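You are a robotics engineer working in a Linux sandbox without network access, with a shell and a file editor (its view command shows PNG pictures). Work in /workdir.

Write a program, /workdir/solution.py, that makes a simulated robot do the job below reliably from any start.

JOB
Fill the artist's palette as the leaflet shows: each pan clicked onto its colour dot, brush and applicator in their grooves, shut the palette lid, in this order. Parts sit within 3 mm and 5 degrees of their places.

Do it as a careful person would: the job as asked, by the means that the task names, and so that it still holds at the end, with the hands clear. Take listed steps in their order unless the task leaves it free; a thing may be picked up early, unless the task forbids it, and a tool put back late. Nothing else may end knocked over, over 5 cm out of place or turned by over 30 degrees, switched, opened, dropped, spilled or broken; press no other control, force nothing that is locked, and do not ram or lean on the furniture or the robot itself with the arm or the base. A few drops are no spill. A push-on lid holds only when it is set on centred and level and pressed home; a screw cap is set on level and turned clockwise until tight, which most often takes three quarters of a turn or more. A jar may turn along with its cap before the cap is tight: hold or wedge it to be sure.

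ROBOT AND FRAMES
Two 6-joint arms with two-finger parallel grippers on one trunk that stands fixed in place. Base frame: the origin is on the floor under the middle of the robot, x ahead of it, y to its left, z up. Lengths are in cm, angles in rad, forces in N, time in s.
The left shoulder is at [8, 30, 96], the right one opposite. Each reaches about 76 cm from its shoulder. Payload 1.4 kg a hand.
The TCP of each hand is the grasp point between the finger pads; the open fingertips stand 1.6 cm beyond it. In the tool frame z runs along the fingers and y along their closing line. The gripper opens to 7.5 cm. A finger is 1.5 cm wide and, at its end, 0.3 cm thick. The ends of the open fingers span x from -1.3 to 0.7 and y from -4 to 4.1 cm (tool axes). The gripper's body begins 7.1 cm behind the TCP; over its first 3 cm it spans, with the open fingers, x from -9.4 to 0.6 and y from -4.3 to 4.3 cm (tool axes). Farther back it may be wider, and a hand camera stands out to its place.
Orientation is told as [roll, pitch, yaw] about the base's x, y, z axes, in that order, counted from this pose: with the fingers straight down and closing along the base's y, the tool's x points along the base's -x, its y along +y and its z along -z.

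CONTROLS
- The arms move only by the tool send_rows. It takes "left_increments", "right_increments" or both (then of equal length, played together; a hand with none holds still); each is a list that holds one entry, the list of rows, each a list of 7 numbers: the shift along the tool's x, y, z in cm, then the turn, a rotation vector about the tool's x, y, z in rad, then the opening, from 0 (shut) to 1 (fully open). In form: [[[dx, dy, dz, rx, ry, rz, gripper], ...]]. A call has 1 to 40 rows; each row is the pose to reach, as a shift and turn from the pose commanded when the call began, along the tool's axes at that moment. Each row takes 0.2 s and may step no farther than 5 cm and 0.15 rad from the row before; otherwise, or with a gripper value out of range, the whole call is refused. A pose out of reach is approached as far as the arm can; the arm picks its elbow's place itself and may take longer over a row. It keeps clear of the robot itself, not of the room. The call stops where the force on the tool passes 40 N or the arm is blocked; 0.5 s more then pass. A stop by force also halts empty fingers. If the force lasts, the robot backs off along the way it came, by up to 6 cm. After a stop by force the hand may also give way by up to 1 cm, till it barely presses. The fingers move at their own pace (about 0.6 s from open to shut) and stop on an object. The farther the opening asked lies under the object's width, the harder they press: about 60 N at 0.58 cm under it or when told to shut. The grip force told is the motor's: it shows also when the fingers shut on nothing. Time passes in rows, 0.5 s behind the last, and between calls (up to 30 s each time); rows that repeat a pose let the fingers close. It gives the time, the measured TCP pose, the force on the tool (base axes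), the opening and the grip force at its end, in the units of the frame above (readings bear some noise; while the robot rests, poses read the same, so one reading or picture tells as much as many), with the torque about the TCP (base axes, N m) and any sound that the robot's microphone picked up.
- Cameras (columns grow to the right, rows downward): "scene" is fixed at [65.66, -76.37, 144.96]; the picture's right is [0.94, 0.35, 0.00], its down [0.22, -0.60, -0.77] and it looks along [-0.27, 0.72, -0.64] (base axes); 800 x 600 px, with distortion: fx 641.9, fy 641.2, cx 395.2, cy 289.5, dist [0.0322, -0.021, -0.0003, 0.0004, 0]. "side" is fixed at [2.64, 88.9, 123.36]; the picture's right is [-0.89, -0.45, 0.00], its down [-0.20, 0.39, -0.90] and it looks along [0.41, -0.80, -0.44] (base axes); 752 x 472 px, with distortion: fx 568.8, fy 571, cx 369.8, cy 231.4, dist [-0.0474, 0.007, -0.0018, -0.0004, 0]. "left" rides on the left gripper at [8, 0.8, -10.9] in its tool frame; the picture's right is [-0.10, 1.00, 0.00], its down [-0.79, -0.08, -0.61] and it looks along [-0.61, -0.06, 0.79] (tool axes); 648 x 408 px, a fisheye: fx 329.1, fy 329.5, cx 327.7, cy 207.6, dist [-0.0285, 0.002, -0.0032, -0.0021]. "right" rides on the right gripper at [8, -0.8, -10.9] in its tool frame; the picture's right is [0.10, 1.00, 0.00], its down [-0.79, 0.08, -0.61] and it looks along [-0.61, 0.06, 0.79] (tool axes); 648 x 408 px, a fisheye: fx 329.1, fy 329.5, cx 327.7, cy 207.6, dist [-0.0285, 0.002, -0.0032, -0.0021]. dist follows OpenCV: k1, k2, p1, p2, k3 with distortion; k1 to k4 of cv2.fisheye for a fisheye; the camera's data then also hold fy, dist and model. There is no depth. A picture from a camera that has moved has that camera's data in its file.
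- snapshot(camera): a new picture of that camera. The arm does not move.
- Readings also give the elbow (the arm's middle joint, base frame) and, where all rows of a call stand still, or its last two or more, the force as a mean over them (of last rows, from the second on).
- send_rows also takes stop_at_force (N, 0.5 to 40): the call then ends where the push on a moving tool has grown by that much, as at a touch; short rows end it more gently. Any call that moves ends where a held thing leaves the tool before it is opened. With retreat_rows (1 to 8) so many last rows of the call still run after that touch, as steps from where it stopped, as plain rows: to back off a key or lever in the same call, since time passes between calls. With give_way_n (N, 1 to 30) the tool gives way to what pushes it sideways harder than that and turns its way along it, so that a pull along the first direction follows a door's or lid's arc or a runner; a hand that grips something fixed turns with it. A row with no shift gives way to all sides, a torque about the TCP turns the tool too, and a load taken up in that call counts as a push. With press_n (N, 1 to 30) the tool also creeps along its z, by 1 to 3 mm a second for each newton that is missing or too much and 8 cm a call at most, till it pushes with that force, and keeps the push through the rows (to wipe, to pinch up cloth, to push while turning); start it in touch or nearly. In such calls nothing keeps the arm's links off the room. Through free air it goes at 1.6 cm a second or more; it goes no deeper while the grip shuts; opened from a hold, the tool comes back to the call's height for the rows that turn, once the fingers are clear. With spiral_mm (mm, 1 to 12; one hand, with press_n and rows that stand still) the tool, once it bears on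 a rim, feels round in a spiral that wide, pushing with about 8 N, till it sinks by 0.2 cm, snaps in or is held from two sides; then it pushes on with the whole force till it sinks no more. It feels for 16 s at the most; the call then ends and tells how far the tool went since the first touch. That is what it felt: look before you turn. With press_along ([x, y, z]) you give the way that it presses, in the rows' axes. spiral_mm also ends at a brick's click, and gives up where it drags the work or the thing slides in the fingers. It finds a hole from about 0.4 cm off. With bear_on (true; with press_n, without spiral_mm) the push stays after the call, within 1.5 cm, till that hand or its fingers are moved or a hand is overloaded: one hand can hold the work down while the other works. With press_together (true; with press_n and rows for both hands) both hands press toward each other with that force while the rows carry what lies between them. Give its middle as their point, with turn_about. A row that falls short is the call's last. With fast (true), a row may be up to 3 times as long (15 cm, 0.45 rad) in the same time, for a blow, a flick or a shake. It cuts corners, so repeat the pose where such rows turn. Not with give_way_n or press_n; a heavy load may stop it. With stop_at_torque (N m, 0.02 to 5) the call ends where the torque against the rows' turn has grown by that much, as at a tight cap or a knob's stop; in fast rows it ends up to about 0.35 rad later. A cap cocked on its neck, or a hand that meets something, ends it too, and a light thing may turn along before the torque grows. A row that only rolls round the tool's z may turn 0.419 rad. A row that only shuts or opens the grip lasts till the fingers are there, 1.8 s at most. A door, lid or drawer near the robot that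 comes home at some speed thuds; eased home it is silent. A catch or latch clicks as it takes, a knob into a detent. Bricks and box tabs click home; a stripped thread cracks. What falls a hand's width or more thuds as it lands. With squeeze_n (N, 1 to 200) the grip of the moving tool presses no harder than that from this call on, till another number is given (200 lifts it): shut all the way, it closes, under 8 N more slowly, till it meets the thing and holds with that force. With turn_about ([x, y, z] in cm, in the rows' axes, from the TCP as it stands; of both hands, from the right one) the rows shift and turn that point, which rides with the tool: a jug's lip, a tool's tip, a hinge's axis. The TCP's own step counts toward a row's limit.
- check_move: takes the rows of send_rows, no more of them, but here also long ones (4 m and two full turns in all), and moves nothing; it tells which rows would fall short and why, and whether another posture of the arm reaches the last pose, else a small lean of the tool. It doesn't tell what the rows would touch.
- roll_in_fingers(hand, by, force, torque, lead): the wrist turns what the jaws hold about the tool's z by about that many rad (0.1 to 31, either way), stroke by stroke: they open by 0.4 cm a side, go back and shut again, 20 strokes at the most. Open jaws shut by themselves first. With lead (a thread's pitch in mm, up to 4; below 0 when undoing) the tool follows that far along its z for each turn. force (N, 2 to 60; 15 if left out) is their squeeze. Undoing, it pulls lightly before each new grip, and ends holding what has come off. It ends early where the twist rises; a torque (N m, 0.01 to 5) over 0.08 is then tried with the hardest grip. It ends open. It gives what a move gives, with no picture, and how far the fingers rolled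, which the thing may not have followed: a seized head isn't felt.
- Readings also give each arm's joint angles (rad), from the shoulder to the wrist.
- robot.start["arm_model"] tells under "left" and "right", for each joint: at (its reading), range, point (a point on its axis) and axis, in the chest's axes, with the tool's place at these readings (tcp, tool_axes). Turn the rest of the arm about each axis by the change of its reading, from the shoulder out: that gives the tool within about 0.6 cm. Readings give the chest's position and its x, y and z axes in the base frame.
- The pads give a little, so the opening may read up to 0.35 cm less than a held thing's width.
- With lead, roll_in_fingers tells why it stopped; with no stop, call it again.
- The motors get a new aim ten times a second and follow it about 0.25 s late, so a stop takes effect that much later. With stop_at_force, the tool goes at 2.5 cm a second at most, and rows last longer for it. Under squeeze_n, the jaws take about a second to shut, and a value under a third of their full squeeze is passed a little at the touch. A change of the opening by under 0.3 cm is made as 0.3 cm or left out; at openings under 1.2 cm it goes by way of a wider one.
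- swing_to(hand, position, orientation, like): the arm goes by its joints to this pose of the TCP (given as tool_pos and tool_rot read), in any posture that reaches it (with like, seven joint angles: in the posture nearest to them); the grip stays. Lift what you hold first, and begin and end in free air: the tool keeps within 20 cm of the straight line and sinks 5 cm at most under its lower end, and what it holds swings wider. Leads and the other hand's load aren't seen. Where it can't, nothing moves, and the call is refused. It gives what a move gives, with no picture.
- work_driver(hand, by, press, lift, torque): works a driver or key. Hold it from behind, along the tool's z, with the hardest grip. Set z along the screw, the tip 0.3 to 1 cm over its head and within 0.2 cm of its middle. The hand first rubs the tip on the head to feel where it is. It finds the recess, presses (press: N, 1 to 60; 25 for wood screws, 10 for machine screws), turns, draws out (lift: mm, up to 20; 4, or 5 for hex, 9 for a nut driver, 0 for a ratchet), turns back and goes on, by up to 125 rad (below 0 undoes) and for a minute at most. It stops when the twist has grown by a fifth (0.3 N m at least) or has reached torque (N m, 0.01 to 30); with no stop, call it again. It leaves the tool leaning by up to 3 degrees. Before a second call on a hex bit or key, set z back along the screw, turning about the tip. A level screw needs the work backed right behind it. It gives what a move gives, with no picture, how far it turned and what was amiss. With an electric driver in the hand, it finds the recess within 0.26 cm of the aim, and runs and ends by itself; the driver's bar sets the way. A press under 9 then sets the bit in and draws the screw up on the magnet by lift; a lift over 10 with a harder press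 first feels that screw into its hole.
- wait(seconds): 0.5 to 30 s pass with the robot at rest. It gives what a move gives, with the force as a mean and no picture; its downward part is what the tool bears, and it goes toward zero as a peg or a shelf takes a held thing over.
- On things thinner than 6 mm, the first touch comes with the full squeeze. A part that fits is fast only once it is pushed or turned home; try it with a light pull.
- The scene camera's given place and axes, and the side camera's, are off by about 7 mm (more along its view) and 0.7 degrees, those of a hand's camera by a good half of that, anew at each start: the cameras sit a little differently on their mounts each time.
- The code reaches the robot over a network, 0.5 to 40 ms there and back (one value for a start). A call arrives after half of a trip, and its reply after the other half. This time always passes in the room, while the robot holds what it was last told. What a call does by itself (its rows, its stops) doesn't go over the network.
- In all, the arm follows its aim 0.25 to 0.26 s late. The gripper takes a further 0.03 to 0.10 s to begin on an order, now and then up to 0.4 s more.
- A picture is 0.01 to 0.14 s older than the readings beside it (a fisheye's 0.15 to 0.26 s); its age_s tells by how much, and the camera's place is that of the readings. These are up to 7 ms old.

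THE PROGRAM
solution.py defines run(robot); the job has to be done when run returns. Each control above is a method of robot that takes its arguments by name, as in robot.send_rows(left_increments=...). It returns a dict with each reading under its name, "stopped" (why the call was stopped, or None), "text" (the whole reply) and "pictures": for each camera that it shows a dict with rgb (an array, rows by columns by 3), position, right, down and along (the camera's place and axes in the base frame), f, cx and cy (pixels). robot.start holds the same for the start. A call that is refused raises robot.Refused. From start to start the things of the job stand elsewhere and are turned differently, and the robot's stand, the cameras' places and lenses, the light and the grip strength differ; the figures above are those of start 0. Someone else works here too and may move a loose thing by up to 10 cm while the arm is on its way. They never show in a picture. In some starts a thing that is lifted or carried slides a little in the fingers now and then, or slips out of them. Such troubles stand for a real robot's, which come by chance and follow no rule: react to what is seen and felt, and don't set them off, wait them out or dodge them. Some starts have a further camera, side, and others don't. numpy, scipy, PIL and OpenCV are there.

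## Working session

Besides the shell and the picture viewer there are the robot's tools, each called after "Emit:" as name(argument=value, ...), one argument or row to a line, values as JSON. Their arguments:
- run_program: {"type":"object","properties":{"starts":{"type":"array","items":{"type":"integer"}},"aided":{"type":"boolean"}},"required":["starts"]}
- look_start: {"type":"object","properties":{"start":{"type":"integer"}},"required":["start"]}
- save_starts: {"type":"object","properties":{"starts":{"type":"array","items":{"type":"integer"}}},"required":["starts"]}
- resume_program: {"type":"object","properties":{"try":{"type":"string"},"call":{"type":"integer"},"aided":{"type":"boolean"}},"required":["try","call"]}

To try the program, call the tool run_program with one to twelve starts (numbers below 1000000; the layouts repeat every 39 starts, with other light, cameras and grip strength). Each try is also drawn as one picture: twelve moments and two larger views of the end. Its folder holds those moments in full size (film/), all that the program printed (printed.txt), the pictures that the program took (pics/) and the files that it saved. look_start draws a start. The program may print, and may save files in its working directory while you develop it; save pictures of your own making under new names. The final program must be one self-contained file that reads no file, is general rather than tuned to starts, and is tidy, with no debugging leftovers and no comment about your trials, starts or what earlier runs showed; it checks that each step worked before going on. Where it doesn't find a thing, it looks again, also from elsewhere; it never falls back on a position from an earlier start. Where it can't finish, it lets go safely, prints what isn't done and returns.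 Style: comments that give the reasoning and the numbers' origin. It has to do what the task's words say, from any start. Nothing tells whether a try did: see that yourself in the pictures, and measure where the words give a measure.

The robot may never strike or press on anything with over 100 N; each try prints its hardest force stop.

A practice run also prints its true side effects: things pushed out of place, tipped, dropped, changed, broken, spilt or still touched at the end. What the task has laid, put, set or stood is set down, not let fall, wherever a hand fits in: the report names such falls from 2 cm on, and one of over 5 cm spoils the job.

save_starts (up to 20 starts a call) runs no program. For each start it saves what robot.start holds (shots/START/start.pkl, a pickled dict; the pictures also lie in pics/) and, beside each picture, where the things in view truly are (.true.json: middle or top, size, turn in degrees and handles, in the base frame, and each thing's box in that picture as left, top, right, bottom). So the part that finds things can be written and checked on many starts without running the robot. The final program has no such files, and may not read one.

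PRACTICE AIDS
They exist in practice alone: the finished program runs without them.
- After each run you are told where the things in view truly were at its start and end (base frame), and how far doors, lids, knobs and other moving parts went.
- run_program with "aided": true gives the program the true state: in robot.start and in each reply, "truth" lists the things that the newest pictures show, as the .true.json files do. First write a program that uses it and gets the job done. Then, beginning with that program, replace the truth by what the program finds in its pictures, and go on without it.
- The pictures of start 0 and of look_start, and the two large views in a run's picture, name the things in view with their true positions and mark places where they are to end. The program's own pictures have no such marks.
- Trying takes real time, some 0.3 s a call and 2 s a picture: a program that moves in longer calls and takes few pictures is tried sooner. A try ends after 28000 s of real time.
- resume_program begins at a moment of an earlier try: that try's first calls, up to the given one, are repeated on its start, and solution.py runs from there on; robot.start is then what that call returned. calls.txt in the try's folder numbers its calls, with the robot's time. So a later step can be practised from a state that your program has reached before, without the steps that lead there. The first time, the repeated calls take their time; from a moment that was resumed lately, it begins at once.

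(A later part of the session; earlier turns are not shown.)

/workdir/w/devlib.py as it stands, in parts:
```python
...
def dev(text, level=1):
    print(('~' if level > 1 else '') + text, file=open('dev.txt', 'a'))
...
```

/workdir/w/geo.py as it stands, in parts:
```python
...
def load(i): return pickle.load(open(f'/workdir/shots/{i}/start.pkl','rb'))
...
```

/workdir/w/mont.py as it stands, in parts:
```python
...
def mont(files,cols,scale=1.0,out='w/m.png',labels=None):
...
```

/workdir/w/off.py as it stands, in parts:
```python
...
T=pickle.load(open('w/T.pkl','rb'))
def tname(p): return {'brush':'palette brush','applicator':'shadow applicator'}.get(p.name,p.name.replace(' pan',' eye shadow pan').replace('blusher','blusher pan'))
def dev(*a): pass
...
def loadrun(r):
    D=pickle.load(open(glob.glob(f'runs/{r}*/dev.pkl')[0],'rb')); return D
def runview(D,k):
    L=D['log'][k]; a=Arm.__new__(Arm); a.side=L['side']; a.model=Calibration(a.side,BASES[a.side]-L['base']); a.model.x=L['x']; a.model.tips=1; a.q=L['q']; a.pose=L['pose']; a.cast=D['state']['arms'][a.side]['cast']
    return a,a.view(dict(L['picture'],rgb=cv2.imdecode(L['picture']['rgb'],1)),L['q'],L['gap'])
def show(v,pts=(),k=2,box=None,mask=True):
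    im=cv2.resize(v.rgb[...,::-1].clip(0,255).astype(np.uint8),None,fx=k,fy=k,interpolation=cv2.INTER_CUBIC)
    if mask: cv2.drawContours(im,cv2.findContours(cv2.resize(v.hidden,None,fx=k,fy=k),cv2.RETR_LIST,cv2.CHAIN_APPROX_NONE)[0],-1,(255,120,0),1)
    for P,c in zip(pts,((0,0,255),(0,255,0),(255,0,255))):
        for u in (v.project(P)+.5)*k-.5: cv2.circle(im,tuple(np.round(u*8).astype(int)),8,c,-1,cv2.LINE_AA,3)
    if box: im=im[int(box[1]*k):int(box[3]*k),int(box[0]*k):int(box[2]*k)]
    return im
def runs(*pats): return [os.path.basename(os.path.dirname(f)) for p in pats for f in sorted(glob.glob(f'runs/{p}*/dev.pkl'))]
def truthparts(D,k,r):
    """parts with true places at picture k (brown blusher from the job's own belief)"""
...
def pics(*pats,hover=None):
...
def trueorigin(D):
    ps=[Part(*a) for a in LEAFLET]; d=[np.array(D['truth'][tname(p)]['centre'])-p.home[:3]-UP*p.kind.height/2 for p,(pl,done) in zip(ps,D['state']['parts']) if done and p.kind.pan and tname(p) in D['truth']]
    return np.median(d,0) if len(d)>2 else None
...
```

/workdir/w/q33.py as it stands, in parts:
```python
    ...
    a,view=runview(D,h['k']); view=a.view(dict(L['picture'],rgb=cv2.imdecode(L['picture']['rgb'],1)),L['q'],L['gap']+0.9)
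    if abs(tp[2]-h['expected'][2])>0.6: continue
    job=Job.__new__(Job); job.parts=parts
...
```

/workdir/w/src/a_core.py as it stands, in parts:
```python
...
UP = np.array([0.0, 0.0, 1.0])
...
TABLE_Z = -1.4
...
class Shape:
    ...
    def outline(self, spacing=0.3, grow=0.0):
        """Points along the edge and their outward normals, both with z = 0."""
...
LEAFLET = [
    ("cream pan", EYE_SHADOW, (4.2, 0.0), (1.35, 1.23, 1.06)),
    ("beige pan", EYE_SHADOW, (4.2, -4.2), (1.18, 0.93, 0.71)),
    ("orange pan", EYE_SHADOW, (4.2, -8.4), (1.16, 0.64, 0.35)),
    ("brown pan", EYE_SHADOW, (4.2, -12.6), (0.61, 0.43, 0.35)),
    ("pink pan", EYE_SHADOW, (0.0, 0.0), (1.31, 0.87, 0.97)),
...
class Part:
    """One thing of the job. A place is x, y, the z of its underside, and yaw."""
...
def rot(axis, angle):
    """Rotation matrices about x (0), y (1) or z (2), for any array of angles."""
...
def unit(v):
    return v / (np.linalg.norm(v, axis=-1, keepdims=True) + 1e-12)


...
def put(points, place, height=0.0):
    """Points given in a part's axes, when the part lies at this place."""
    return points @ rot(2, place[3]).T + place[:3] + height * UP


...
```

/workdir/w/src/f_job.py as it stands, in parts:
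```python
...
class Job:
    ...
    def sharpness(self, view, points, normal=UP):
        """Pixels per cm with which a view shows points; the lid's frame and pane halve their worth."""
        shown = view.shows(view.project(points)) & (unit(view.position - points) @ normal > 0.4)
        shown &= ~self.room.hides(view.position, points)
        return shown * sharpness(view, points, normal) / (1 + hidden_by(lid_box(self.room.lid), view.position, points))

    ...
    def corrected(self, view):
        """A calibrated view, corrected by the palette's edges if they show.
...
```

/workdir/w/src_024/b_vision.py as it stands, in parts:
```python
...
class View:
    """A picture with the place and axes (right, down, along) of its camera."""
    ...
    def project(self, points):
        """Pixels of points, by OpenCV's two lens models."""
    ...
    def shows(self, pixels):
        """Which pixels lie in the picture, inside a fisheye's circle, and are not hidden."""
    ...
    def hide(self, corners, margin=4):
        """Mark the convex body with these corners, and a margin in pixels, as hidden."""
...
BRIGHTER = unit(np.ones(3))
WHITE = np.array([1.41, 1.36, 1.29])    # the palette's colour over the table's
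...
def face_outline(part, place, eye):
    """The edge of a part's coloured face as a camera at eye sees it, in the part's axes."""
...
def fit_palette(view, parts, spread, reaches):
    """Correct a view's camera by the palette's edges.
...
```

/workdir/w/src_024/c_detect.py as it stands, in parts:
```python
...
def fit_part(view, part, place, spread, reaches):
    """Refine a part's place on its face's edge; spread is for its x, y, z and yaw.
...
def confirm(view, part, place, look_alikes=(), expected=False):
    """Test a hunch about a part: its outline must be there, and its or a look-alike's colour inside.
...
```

View /workdir/w/m.png

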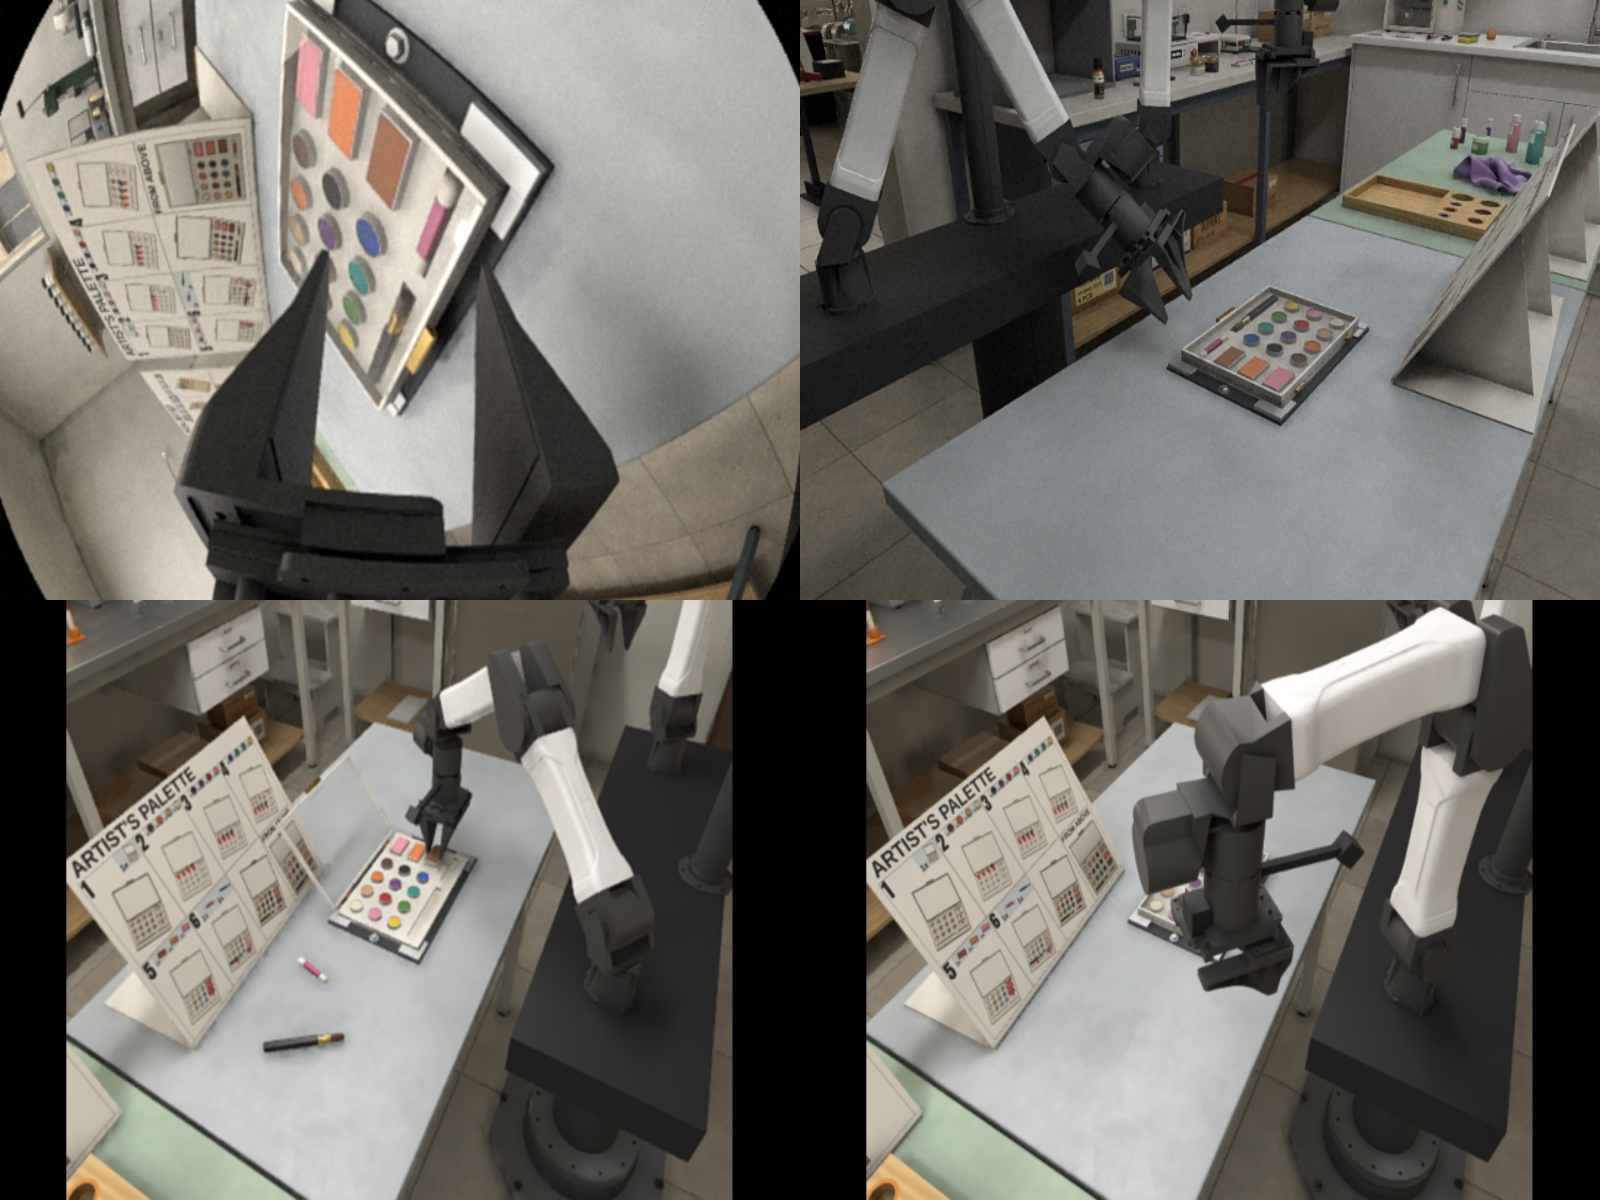

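```bash
cd /workdir; for s in 176 179 180; do echo "== $s"; awk '/^brown blusher: (right|left)/{p=1} /SETBACK brown/{print;exit} p' runs/028_start$s/dev.txt | grep -v 'settle err\|palette share' | cut -c1-150 | head -24; done; echo; awk '/^black pan: (right|left)/{p=1} /SETBACK black/{print;exit} p' runs/028_start184/dev.txt | grep -v 'settle err\|palette share' | cut -c1-190 | head -24; python - <<'E'
import pickle,glob,numpy as np
for f in sorted(glob.glob('/workdir/runs/02[678]_*/dev.pkl')):
    D=pickle.load(open(f,'rb')); T=D['truth']
    if 'brown blusher pan' in T and T['brown blusher pan']['centre'][2]>75: print(f[14:26],np.array(T['brown blusher pan']['centre'])-T['orange blusher pan']['centre'])
E
```

```text
== 176
brown blusher: right [ -4. -37.] tilt 0 skew -0.00 to home t=1240
~  picture 107 t=1244 real=908
~  spot moved [-0.01  0.08 -0.   -0.  ] 
~  gripped gap 2.61 miss [ 0.02 -0.   -0.26]
~  picture 108 t=1261 real=919
~  held at [ 0.02 -0.16  0.82  0.01] share 0.61 inhand [-0.15 -0.1  -0.05  0.14] model [-0.08 -0.08  0.01] 
~  picture 109 t=1268 real=924
~  held at [ 0.02 -0.02  0.73  0.08] share 0.56 inhand [ 0.02 -0.   -0.02 -0.04] model [-0.07 -0.1   0.  ] 
~  picture 110 t=1271 real=928
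  bearing at 0.05 
  held at [ 0.02 -0.03  0.5   0.35] share 0.48 inhand [0.01 0.01 0.   0.3 ] model [-0.06 -0.11  0.19] 
~  picture 111 t=1288 real=942
~  held at [ 0.03 -0.01  0.56  0.34] share 0.54 inhand [-0.03 -0.01  0.05  0.09] model [-0.04 -0.12 -0.01] 
~  picture 112 t=1290 real=946
  bearing at 0.05 
  held at [0.02 0.01 0.5  0.16] share 0.44 inhand [0.01 0.01 0.   0.05] model [ 0.01 -0.08  0.2 ] 
~  picture 113 t=1307 real=961
~  held at [ 0.06 -0.13  0.74 -0.11] share 0.63 inhand [-0.06 -0.04 -0.01 -0.03] model [ 0.01 -0.12  0.08] 
~  picture 114 t=1320 real=972
~  held at [ 0.07 -0.01  0.75  0.11] share 0.54 inhand [-0.04 -0.01  0.04  0.11] model [ 0.05 -0.1   0.05] 
~  picture 115 t=1322 real=976
  bearing at 0.21 
  held at [0.03 0.1  0.5  0.18] share 0.46 inhand [ 0.1   0.04  0.   -0.01] model [ 0.07 -0.11  0.24] 
~  picture 116 t=1326 real=980
== 179
brown blusher: right [ -7. -42.] tilt 6 skew 0.00 to home t=1567
~  picture 131 t=1640 real=1188
~  spot moved [ 0.02 -0.02 -0.   -0.  ] 
~  gripped gap 2.6 miss [ 0.05 -0.    0.  ]
~  picture 132 t=1657 real=1197
~  held at [-0.07 -0.07  0.43  0.03] share 0.85 inhand [ 0.05  0.02 -0.11  0.17] model [ 0.15 -0.07  0.01] 
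~  picture 133 t=1673 real=1207
~  held at [-0.09  0.03  0.72 -0.5 ] share 0.83 inhand [ 0.03 -0.   -0.03 -0.12] model [ 0.15 -0.06  0.01] 
~  picture 134 t=1688 real=1217
~  held at [0.09 0.11 1.2  0.33] share 0.87 inhand [-0.01  0.    0.01  0.01] model [ 0.15 -0.07  0.01] 
~  picture 135 t=1704 real=1228
~  held at [0.03 0.11 1.07 0.01] share 0.81 inhand [-0.01 -0.    0.01 -0.12] model [ 0.16 -0.05  0.03] 
~  picture 136 t=1720 real=1237
~  held at [-0.09  0.06  0.73 -0.03] share 0.87 inhand [ 0.02  0.   -0.02  0.13] model [0.08 0.02 0.03] 
~  picture 137 t=1722 real=1240
  bearing at -0.24 
~  held at [-0.02 -0.04  0.24 -0.01] share 0.78 inhand [ 0.05 -0.01 -0.02 -0.06] model [ 0.17 -0.05  0.14] 
~  picture 138 t=1726 real=1243
~  released after 6: err [-0.02  0.08  0.   -0.  ] share 0.72 
~  push 16 heard 
  push 23 heard 
  push 30 heard 
STOP stopped in row 13 (right hand): the arm was blocked (hand on something outside); the comma F [0.2, -0.2, 4.9]
SETBACK brown blusher: the right arm did not get there: stopped in row 13 (right hand): the arm was blocked (hand on something outside); the commanded
== 180
brown blusher: right [  9. -52.] tilt 0 skew 0.00 to home t=1242
~  picture 107 t=1252 real=886
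~  spot moved [ 0.1   0.12 -0.    0.  ] 
~  gripped gap 2.63 miss [ 0.01 -0.   -0.21]
~  picture 108 t=1271 real=897
~  held at [ 0.01 -0.09  0.65 -0.03] share 0.59 inhand [-0.09 -0.05 -0.02  0.12] model [0.02 0.02 0.01] 
~  picture 109 t=1286 real=908
~  held at [-0.    0.07  0.88  0.09] share 0.57 inhand [ 0.01  0.   -0.01  0.09] model [-0.02  0.05  0.01] 
~  picture 110 t=1289 real=911
  bearing at -0.00 
  held at [ 0.01 -0.06  0.5   0.42] share 0.50 inhand [-0.04  0.   -0.    0.35] model [0.03 0.05 0.08] 
~  picture 111 t=1306 real=925
~  held at [ 0.05 -0.14  0.6   0.25] share 0.52 inhand [-0.01 -0.01 -0.01  0.12] model [ 0.1  -0.02  0.  ] 
~  picture 112 t=1322 real=936
~  held at [ 0.03  0.03  0.78 -0.11] share 0.46 inhand [ 0.01  0.01 -0.01 -0.02] model [ 0.09 -0.03  0.  ] 
~  picture 113 t=1325 real=940
  bearing at -0.06 
  held at [ 0.03 -0.04  0.5   0.11] share 0.43 inhand [-0.03 -0.01 -0.    0.14] model [ 0.16 -0.09  0.05] 
~  picture 114 t=1342 real=952
~  held at [0.04 0.2  0.56 0.16] share 0.48 inhand [ 0.03  0.   -0.   -0.3 ] model [ 0.1  -0.05  0.02] 
~  picture 115 t=1357 real=962
~  held at [-0.01  0.07  0.86  0.28] share 0.43 inhand [0.   0.   0.01 0.04] model [ 0.08 -0.01  0.01] 
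~  picture 116 t=1360 real=966
  bearing at 0.03 

black pan: left [ 2. 31.] tilt -6 skew 0.00 to home t=802
~  picture 65 t=808 real=603
~  spot moved [-0.01  0.17 -0.    0.  ] [vs truth [0.15 0.12 0.05] tilt 0]
~  gripped gap 2.46 miss [ 0.08 -0.   -0.3 ]
~  picture 66 t=827 real=616
~  held at [-0.11  0.23  0.61  0.  ] share 0.83 inhand [ 0.08  0.03 -0.01  0.  ] model [-0.1   0.09  0.  ] [vs truth [-0.06 -0.12  0.06] tilt 0]
~  picture 67 t=843 real=628
~  held at [ 0.02 -0.05  0.63  0.  ] share 0.87 inhand [ 0.01  0.   -0.01  0.  ] model [-0.1   0.06  0.02] [vs truth [-0.13 -0.1  -0.02] tilt 0]
~  picture 68 t=845 real=631
~  bearing at -0.25 [vs truth [-0.07 -0.04 -0.  ] tilt 1]
~  held at [-0.02  0.02  0.23  0.  ] share 0.87 inhand [ 0.01 -0.   -0.01  0.  ] model [-0.03  0.07  0.18] [vs truth [-0.07 -0.03 -0.02] tilt 1]
~  picture 69 t=849 real=635
~  released after 3: err [ 0.01  0.01  0.   -0.  ] share 0.73 [vs truth [-0.14 -0.04 -0.05] tilt 0]
~  push 16 heard 
  push 23 heard 
~HEARD snap t=864.1
STOP stopped in row 12 (left hand): the arm was blocked (hand on something outside); the comman F [-6.3, 3.2, 2.7]
SETBACK black pan: the left arm did not get there: stopped in row 12 (left hand): the arm was blocked (hand on something outside); the commanded pose is now the measured one 
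```

```bash
cd /workdir/w; cat > q35.py <<'E'
from off import *
ims=[];lab=[]
for a in sys.argv[1:]:
    r,k=a.split(':'); k=int(k); D=loadrun(r); L=D['log'][k]; h=[h for h in D['held'] if h['k']==k][0]
    parts=[Part(*e) for e in LEAFLET]
    for p,(pl,done) in zip(parts,L['parts']): p.place,p.done=pl,done
    p=[p for p in parts if p.name==h['name']][0]
    a_,view=runview(D,k); view=a_.view(dict(L['picture'],rgb=cv2.imdecode(L['picture']['rgb'],1)),L['q'],L['gap']+0.9)
    job=Job.__new__(Job); job.parts=parts
    rims=View(view.picture,view.position,view.axes,view.hidden.copy())
    rims.hide(np.concatenate([put(p.kind.body.outline(0.8,0.3)[0],h['expected'],z) for z in (0,1.1)]))
    fx=job.corrected(rims); v=View(view.picture,fx.position,fx.axes,view.hidden)
    u=v.project(h['place'][:3]+UP); v.rgb=v.rgb*1.5
    ims.append(show(v,[put(face_outline(p,h['place'],v.position)[0],h['place']),put(p.kind.well.outline(.4)[0],p.home,0.5)],4,np.round(np.r_[u-[70,80],u+[70,80]]),mask=False)); lab.append(a)
mont(ims,min(3,len(ims)),labels=lab)
E
python q35.py 028_start176:109 028_start176:110 028_start180:109 028_start180:110 028_start179:136 028_start179:137
```

```text
Traceback (most recent call last):
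  File "/workdir/w/q35.py", line 14, in <module>
    ims.append(show(v,[put(face_outline(p,h['place'],v.position)[0],h['place']),put(p.kind.well.outline(.4)[0],p.home,0.5)],4,np.round(np.r_[u-[70,80],u+[70,80]]),mask=False)); lab.append(a)
               ~~~~^^^^^^^^^^^^^^^^^^^^^^^^^^^^^^^^^^^^^^^^^^^^^^^^^^^^^^^^^^^^^^^^^^^^^^^^^^^^^^^^^^^^^^^^^^^^^^^^^^^^^^^^^^^^^^^^^^^^^^^^^^^^^^^^^^^^^^^^^^^^^^^^^^^^^^^^^^^
  File "/workdir/w/off.py", line 32, in show
    if box: im=im[int(box[1]*k):int(box[3]*k),int(box[0]*k):int(box[2]*k)]
       ^^^
ValueError: The truth value of an array with more than one element is ambiguous. Use a.any() or a.all()
```

View /workdir/w/m.png

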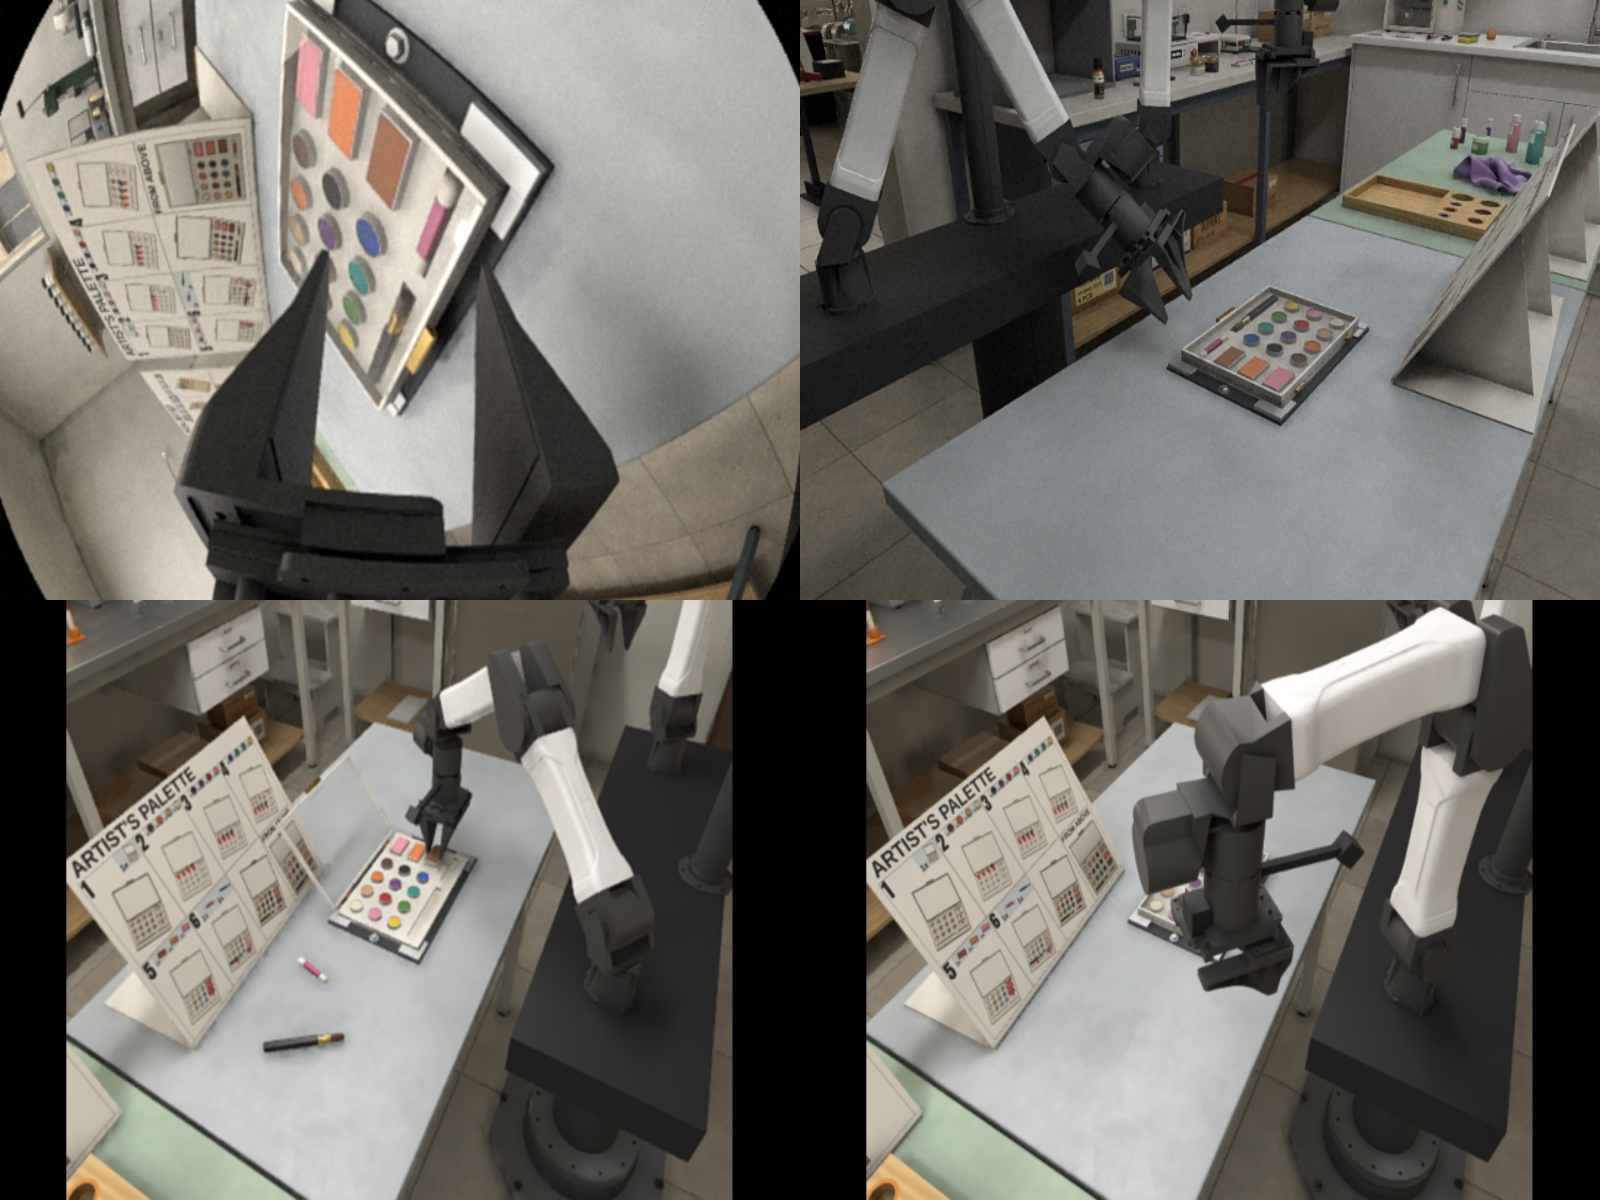

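```bash
cd /workdir/w; sed -i 's/np.round(np.r_\[u-\[70,80\],u+\[70,80\]\])/tuple(np.round(np.r_[u-[70,80],u+[70,80]]))/' q35.py; python q35.py 028_start176:109 028_start176:110 028_start180:109 028_start180:110 028_start179:136 028_start179:137 && echo ok
```

```text
ok
```

View /workdir/w/m.png

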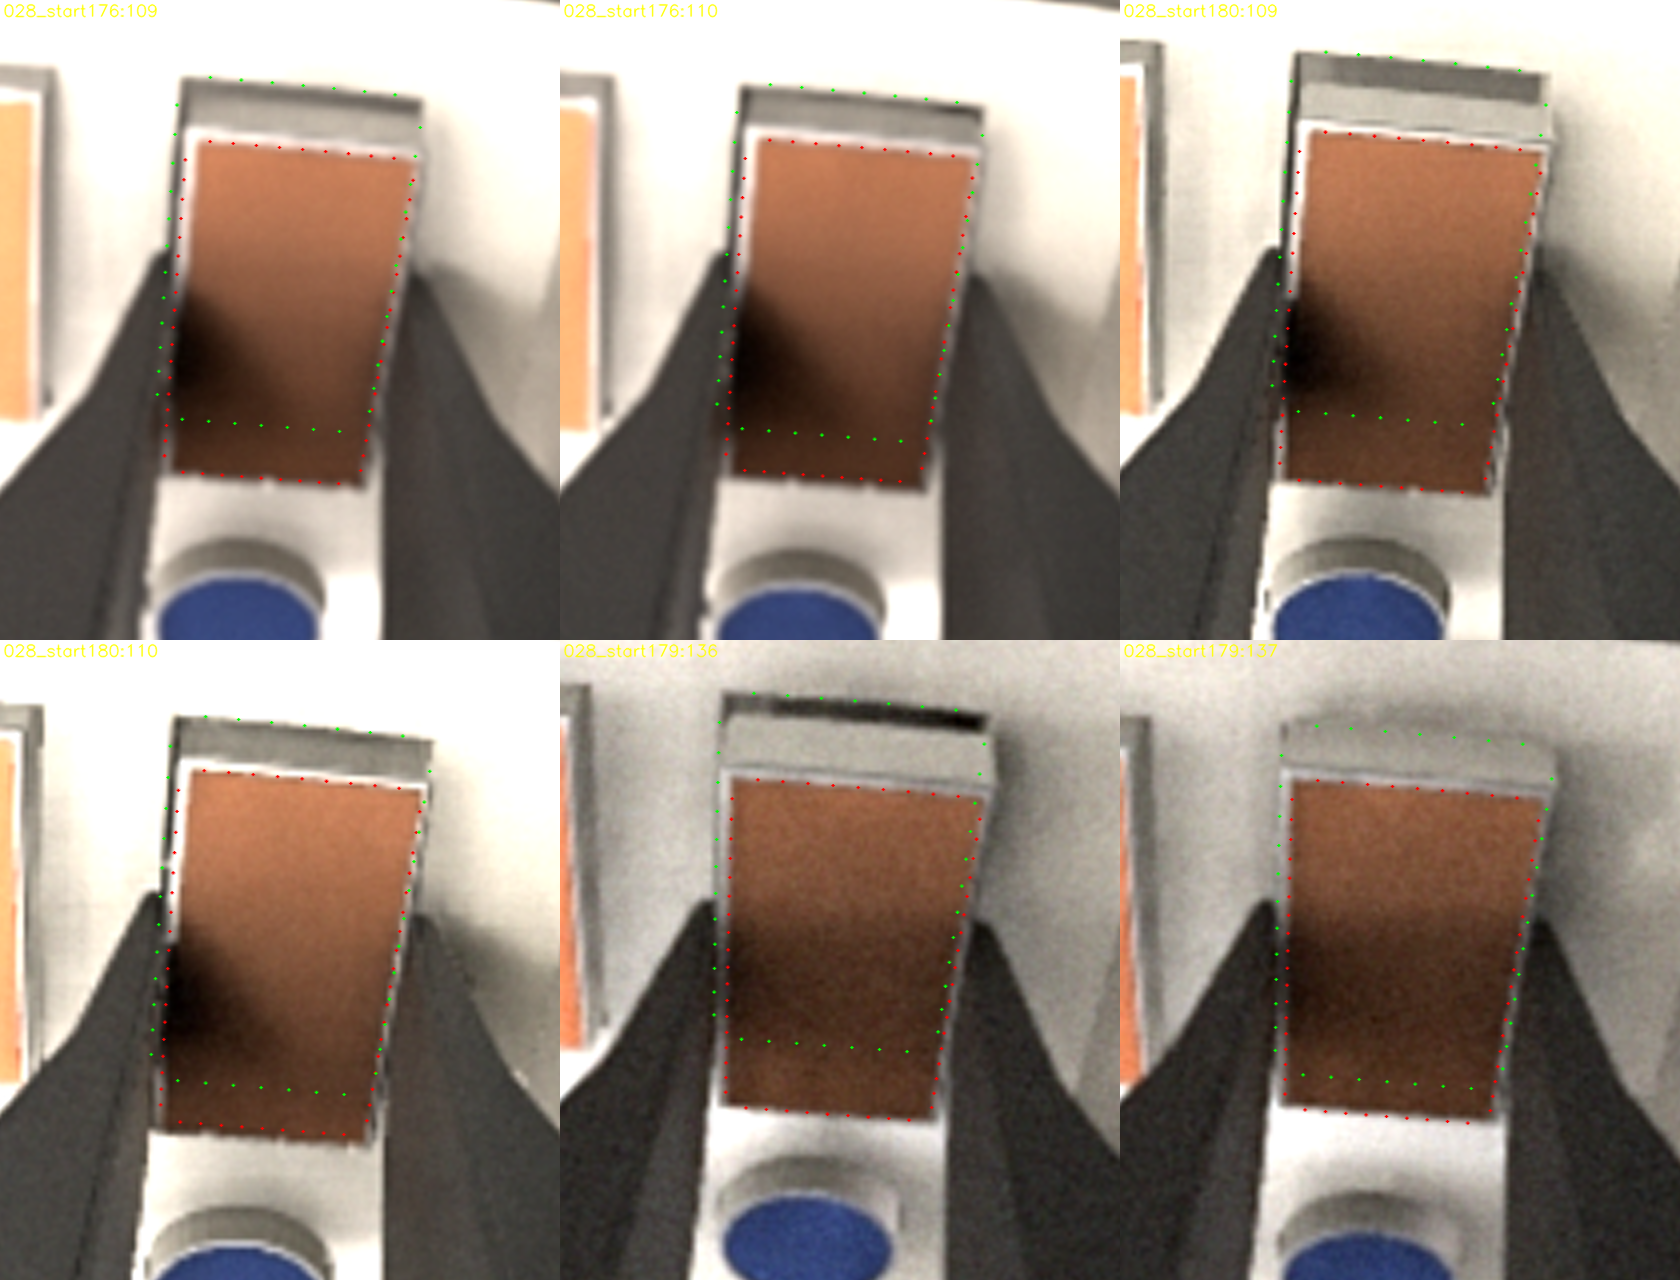

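```bash
cd /workdir/w; cat > q36.py <<'E'
from off import *
recs=[]
for r in runs('026','027','028'):
    D=loadrun(r); prev=None; o=trueorigin(D)
    for h in D['held']:
        first=prev is None or h['name']!=prev['name'] or h['k']!=prev['k']+1; prev=h
        if not first or h['name'] in ('brush','applicator'): continue
        L=D['log'][h['k']]; parts=[Part(*a) for a in LEAFLET]
        for p,(pl,done) in zip(parts,L['parts']): p.place,p.done=pl,done
        p=[p for p in parts if p.name==h['name']][0]
        a,view=runview(D,h['k']); view=a.view(dict(L['picture'],rgb=cv2.imdecode(L['picture']['rgb'],1)),L['q'],L['gap']+0.9)
        job=Job.__new__(Job); job.parts=parts
        rims=View(view.picture,view.position,view.axes,view.hidden.copy())
        rims.hide(np.concatenate([put(p.kind.body.outline(0.8,0.3)[0],h['expected'],z) for z in (0,1.1)]))
        fx=job.corrected(rims)
        tp=None if not h['truth'] else np.array(h['truth']['centre'])-o-UP*.55
        recs.append((r,L['side'],p.name,dict(view.picture,rgb=view.picture['rgb'].astype(np.float16)),fx.position,fx.axes,view.hidden,h['expected'],L['pose'],tp,L['gap']))
pickle.dump(recs,open('w/first.pkl','wb')); print(len(recs))
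E
python q36.py; cat > q37.py <<'E'
from off import *
R=pickle.load(open('w/first.pkl','rb'))
V=[View(dict(r[3],rgb=r[3]['rgb'].astype(np.float32)),r[4],r[5],r[6]) for r in R]
names=np.array([r[2] for r in R]); key=np.array([r[0]+r[1] for r in R])
def ev(fc,label):
    global face_contrast; face_contrast=fc; out=[]
    for r,v in zip(R,V):
        p=Part(*[l for l in LEAFLET if l[0]==r[2]][0])
        pl,sh=fit_part(v,p,r[7],(0.25,0.25,0.06,0.01),(10,6,3,2,2))
        d=(pl-r[7])[:3]@rot(2,r[8][3]); out.append([*d,sh,d[1]*(1 if r[1]=='left' else -1)])
    out=np.array(out); lat=out[:,1].copy()
    for k in set(key): lat[key==k]-=np.median(lat[key==k])
    print(label,'lat std raw %.3f rel %.3f'%(out[:,1].std(),lat.std()),'share %.2f'%out[:,3].mean())
    print('   ',' '.join(f"{l[0][:3]}{l[0].split()[1][0]} {np.sqrt((lat[names==l[0]]**2).mean())*100:.1f}/{out[names==l[0],3].mean()*100:.0f}/{out[names==l[0],2].mean()*100:.0f}" for l in LEAFLET[:15]))
old=face_contrast
def mk(w,b):
    w=unit(np.array(w))
    def fc(part):
        hue=part.colour-w*(part.colour@w)
        if np.linalg.norm(part.colour-part.colour.mean())<0.08: return BRIGHTER
        return unit(-unit(hue)+b*max(0,1.0-part.colour.mean())*BRIGHTER)
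    return fc
if __name__=='__main__':
    ev(old,'old')
    for w,b in ((WHITE,0),(WHITE**2,0),(WHITE,0.5),(WHITE,1),(WHITE,2),(np.ones(3),1)): ev(mk(w,b),f'{w} {b}')
E
python q37.py
```

```text
459
old lat std raw 0.023 rel 0.020 share 0.73
    crep 1.3/72/-1 beip 0.6/84/-2 orap 0.6/85/-1 brop 6.3/49/-1 pinp 0.7/70/0 redp 0.7/77/-2 purp 0.9/68/-1 blap 1.5/70/1 yelp 1.1/79/-1 grep 1.1/57/-1 teap 1.2/76/1 blup 1.4/77/1 pinb 1.2/79/-2 orab 1.2/79/-4 brob 2.3/76/-6
[1.41 1.36 1.29] 0 lat std raw 0.023 rel 0.020 share 0.73
    crep 1.3/72/-1 beip 0.6/84/-2 orap 0.6/85/-1 brop 6.3/49/-1 pinp 0.7/70/0 redp 0.7/77/-2 purp 0.9/68/-1 blap 1.5/70/1 yelp 1.1/79/-1 grep 1.1/57/-1 teap 1.2/76/1 blup 1.4/77/1 pinb 1.2/79/-2 orab 1.2/79/-4 brob 2.3/76/-6
[1.988 1.85  1.664] 0 lat std raw 0.023 rel 0.020 share 0.73
    crep 1.3/72/-1 beip 0.6/84/-2 orap 0.6/85/-1 brop 6.3/49/-1 pinp 0.7/70/0 redp 0.7/77/-2 purp 0.9/68/-1 blap 1.5/70/1 yelp 1.1/79/-1 grep 1.1/57/-1 teap 1.2/76/1 blup 1.4/77/1 pinb 1.2/79/-2 orab 1.2/79/-4 brob 2.3/76/-6
[1.41 1.36 1.29] 0.5 lat std raw 0.023 rel 0.020 share 0.73
    crep 1.3/72/-1 beip 0.6/84/-2 orap 0.6/85/-1 brop 6.3/49/-1 pinp 0.7/70/0 redp 0.7/77/-2 purp 0.9/68/-1 blap 1.5/70/1 yelp 1.1/79/-1 grep 1.1/57/-1 teap 1.2/76/1 blup 1.4/77/1 pinb 1.2/79/-2 orab 1.2/79/-4 brob 2.3/76/-6
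[1.41 1.36 1.29] 1 lat std raw 0.023 rel 0.020 share 0.73
    crep 1.3/72/-1 beip 0.6/84/-2 orap 0.6/85/-1 brop 6.3/49/-1 pinp 0.7/70/0 redp 0.7/77/-2 purp 0.9/68/-1 blap 1.5/70/1 yelp 1.1/79/-1 grep 1.1/57/-1 teap 1.2/76/1 blup 1.4/77/1 pinb 1.2/79/-2 orab 1.2/79/-4 brob 2.3/76/-6
[1.41 1.36 1.29] 2 lat std raw 0.023 rel 0.020 share 0.73
    crep 1.3/72/-1 beip 0.6/84/-2 orap 0.6/85/-1 brop 6.3/49/-1 pinp 0.7/70/0 redp 0.7/77/-2 purp 0.9/68/-1 blap 1.5/70/1 yelp 1.1/79/-1 grep 1.1/57/-1 teap 1.2/76/1 blup 1.4/77/1 pinb 1.2/79/-2 orab 1.2/79/-4 brob 2.3/76/-6
[1. 1. 1.] 1 lat std raw 0.023 rel 0.020 share 0.73
    crep 1.3/72/-1 beip 0.6/84/-2 orap 0.6/85/-1 brop 6.3/49/-1 pinp 0.7/70/0 redp 0.7/77/-2 purp 0.9/68/-1 blap 1.5/70/1 yelp 1.1/79/-1 grep 1.1/57/-1 teap 1.2/76/1 blup 1.4/77/1 pinb 1.2/79/-2 orab 1.2/79/-4 brob 2.3/76/-6
```

```bash
cd /workdir/w; sed -i 's/global face_contrast; face_contrast=fc;/import off; off.face_contrast=fc;/' q37.py; python q37.py
```

```text
old lat std raw 0.023 rel 0.020 share 0.73
    crep 1.3/72/-1 beip 0.6/84/-2 orap 0.6/85/-1 brop 6.3/49/-1 pinp 0.7/70/0 redp 0.7/77/-2 purp 0.9/68/-1 blap 1.5/70/1 yelp 1.1/79/-1 grep 1.1/57/-1 teap 1.2/76/1 blup 1.4/77/1 pinb 1.2/79/-2 orab 1.2/79/-4 brob 2.3/76/-6
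[1.41 1.36 1.29] 0 lat std raw 0.020 rel 0.015 share 0.74
    crep 1.1/74/-1 beip 0.8/87/-1 orap 0.6/88/-1 brop 1.7/68/-2 pinp 1.5/74/2 redp 0.7/79/-0 purp 1.9/55/-1 blap 1.5/70/1 yelp 1.0/79/0 grep 1.0/64/-1 teap 1.3/71/-1 blup 2.2/68/0 pinb 0.8/80/-2 orab 1.9/79/-4 brob 2.4/78/-6
[1.988 1.85  1.664] 0 lat std raw 0.025 rel 0.021 share 0.72
    crep 1.0/69/-0 beip 0.9/85/-0 orap 0.6/86/-0 brop 0.8/80/-2 pinp 1.6/70/2 redp 1.0/78/1 purp 4.8/48/-0 blap 1.5/70/1 yelp 1.5/73/1 grep 0.7/64/-0 teap 2.5/59/-1 blup 4.3/57/-0 pinb 0.8/79/-2 orab 2.1/79/-3 brob 2.4/79/-5
[1.41 1.36 1.29] 0.5 lat std raw 0.021 rel 0.015 share 0.74
    crep 1.3/74/-1 beip 1.1/86/-1 orap 0.7/84/0 brop 1.3/80/-0 pinp 1.5/74/2 redp 1.4/68/1 purp 1.3/69/1 blap 1.3/70/1 yelp 1.2/74/1 grep 1.7/64/1 teap 1.5/66/2 blup 1.7/65/1 pinb 1.1/80/-2 orab 1.9/79/-4 brob 2.6/78/-4
[1.41 1.36 1.29] 1 lat std raw 0.023 rel 0.017 share 0.73
    crep 1.5/74/-1 beip 1.1/84/-0 orap 0.9/81/0 brop 1.0/80/-0 pinp 1.6/74/2 redp 1.4/66/1 purp 1.2/70/1 blap 1.3/70/1 yelp 1.7/69/1 grep 2.2/65/1 teap 2.3/63/2 blup 2.1/64/1 pinb 1.1/80/-2 orab 2.1/78/-4 brob 2.8/76/-3
[1.41 1.36 1.29] 2 lat std raw 0.024 rel 0.019 share 0.71
    crep 1.8/74/-1 beip 1.4/78/0 orap 1.0/76/0 brop 0.8/77/-0 pinp 1.7/74/2 redp 1.5/64/1 purp 1.7/67/0 blap 1.3/70/1 yelp 2.7/64/2 grep 2.2/62/1 teap 2.2/61/2 blup 2.0/63/1 pinb 1.3/80/-2 orab 2.4/75/-4 brob 2.9/76/-3
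[1. 1. 1.] 1 lat std raw 0.022 rel 0.017 share 0.73
    crep 1.8/72/-1 beip 0.9/84/-1 orap 0.9/82/0 brop 0.9/81/-0 pinp 1.0/70/0 redp 1.5/69/1 purp 1.0/69/0 blap 1.2/70/1 yelp 1.3/75/1 grep 2.2/62/1 teap 2.0/62/2 blup 2.1/62/1 pinb 1.4/79/-2 orab 1.9/78/-4 brob 2.9/77/-3
```

```bash
cd /workdir/w; cat > q38.py <<'E'
from q37 import *
import off
def ev2(fc,label,sz):
    off.face_contrast=fc; out=[];nm=[]
    for r,v in zip(R,V):
        if r[9] is None or abs(r[9][2]-r[7][2])>0.6: continue
        p=Part(*[l for l in LEAFLET if l[0]==r[2]][0])
        pl,sh=fit_part(v,p,r[7],(0.25,0.25,sz,0.01),(10,6,3,2,2))
        out.append([*((pl[:3]-r[9])@rot(2,r[8][3])),r[7][2]-r[9][2]]); nm.append('blusher' in r[2])
    out=np.array(out); nm=np.array(nm)
    print(label,sz,'round',out[~nm].mean(0),out[~nm].std(0),'blush',nm.sum(),out[nm].mean(0),out[nm].std(0))
for sz in (0.001,0.03,0.06,0.12):
    ev2(old,'old',sz); ev2(mk(WHITE,.3),'new',sz)
ev(mk(WHITE,.3),'W.3'); ev(mk(WHITE**.6,.3),'W.6 .3')
E
python q38.py
```

```text
old 0.001 round [0.007 0.009 0.051 0.051] [0.087 0.071 0.071 0.071] blush 62 [0.001 0.004 0.056 0.056] [0.151 0.074 0.091 0.091]
new 0.001 round [0.005 0.011 0.051 0.051] [0.081 0.069 0.071 0.071] blush 62 [0.002 0.004 0.056 0.056] [0.15  0.079 0.091 0.091]
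old 0.03 round [0.008 0.009 0.049 0.051] [0.085 0.071 0.07  0.071] blush 62 [0.005 0.005 0.047 0.056] [0.14  0.075 0.085 0.091]
new 0.03 round [0.005 0.011 0.052 0.051] [0.08  0.069 0.07  0.071] blush 62 [0.004 0.005 0.048 0.056] [0.139 0.078 0.085 0.091]
old 0.06 round [0.01  0.009 0.045 0.051] [0.082 0.071 0.067 0.071] blush 62 [0.014 0.005 0.029 0.056] [0.109 0.073 0.067 0.091]
new 0.06 round [0.003 0.012 0.057 0.051] [0.078 0.07  0.071 0.071] blush 62 [0.013 0.003 0.027 0.056] [0.094 0.075 0.062 0.091]
old 0.12 round [0.012 0.008 0.038 0.051] [0.081 0.069 0.077 0.071] blush 62 [0.015 0.004 0.014 0.056] [0.071 0.072 0.058 0.091]
new 0.12 round [-0.016  0.014  0.088  0.051] [0.08  0.071 0.093 0.071] blush 62 [0.019 0.004 0.005 0.056] [0.072 0.073 0.058 0.091]
W.3 lat std raw 0.020 rel 0.015 share 0.75
    crep 1.3/74/-1 beip 0.9/84/-1 orap 0.6/85/0 brop 0.9/80/-1 pinp 1.5/74/2 redp 1.2/71/1 purp 1.5/73/1 blap 1.3/70/1 yelp 1.0/76/1 grep 1.8/65/1 teap 1.4/70/2 blup 1.8/68/1 pinb 0.9/80/-2 orab 1.9/79/-4 brob 2.5/79/-4
W.6 .3 lat std raw 0.020 rel 0.015 share 0.75
    crep 1.4/74/-1 beip 0.8/85/-1 orap 0.6/86/0 brop 1.2/82/-1 pinp 1.0/74/1 redp 1.1/74/1 purp 1.5/72/1 blap 1.3/70/1 yelp 1.2/77/1 grep 2.0/65/1 teap 1.4/68/2 blup 2.0/68/1 pinb 1.3/78/-2 orab 1.7/79/-4 brob 2.5/79/-4
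```

```bash
cd /workdir/w; cat > q39.py <<'E'
from off import *
import off
old=face_contrast
def new(part):
    hue=part.colour-unit(WHITE)*(part.colour@unit(WHITE))
    return BRIGHTER if np.linalg.norm(hue)<0.08 else unit(0.3*max(0,1-part.colour.mean())*BRIGHTER-unit(hue))
from collections import Counter
res={k:Counter() for k in('old','new')}; tot=Counter(); err={k:[] for k in res}; sh={k:[] for k in res}
for r,D,k,L in pics('026','028'):
    if k%3: continue
    a,v=runview(D,k); parts=truthparts(D,k,r)
    for p in parts:
        if p.place is None or p.done or p.place[2]!=TABLE_Z or not v.shows(v.project(p.place[None,:3]+UP))[0] or sharpness(v,p.place[:3])<5: continue
        tot[p.name]+=1
        for key,fc in(('old',old),('new',new)):
            off.face_contrast=fc; s=confirm(v,p,p.place)
            if s: res[key][p.name]+=1; err[key].append(np.linalg.norm((s.place-p.place)[:2]))
    if k>22:
        for key,fc in(('old',old),('new',new)):
            off.face_contrast=fc; s=fit_palette(v,parts,np.array((0.3,0.006)),(10,6,4,3,2,2))[3]; sh[key].append(s)
for n in tot: print(n,tot[n],res['old'][n],res['new'][n],end=' | ')
print(); print({k:(len(e),np.median(e),np.percentile(e,95)) for k,e in err.items()},{k:np.mean(s) for k,s in sh.items()})
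E
python q39.py
```

```text
cream pan 57 53 53 | red pan 62 54 54 | black pan 53 41 41 | blue pan 66 53 53 | applicator 70 66 66 | green pan 61 57 57 | brown pan 35 32 33 | pink pan 58 52 52 | yellow pan 52 45 45 | purple pan 44 38 39 | orange pan 47 43 43 | brush 55 31 31 | orange blusher 50 44 44 | beige pan 36 34 34 | teal pan 54 46 46 | pink blusher 66 48 48 | brown blusher 3 3 3 | 
{'old': (740, np.float64(0.10087595933803736), np.float64(0.2271336615404322)), 'new': (742, np.float64(0.09903423957984334), np.float64(0.22371819942044485))} {'old': np.float64(0.6059830934099409), 'new': np.float64(0.6256521994339528)}
```

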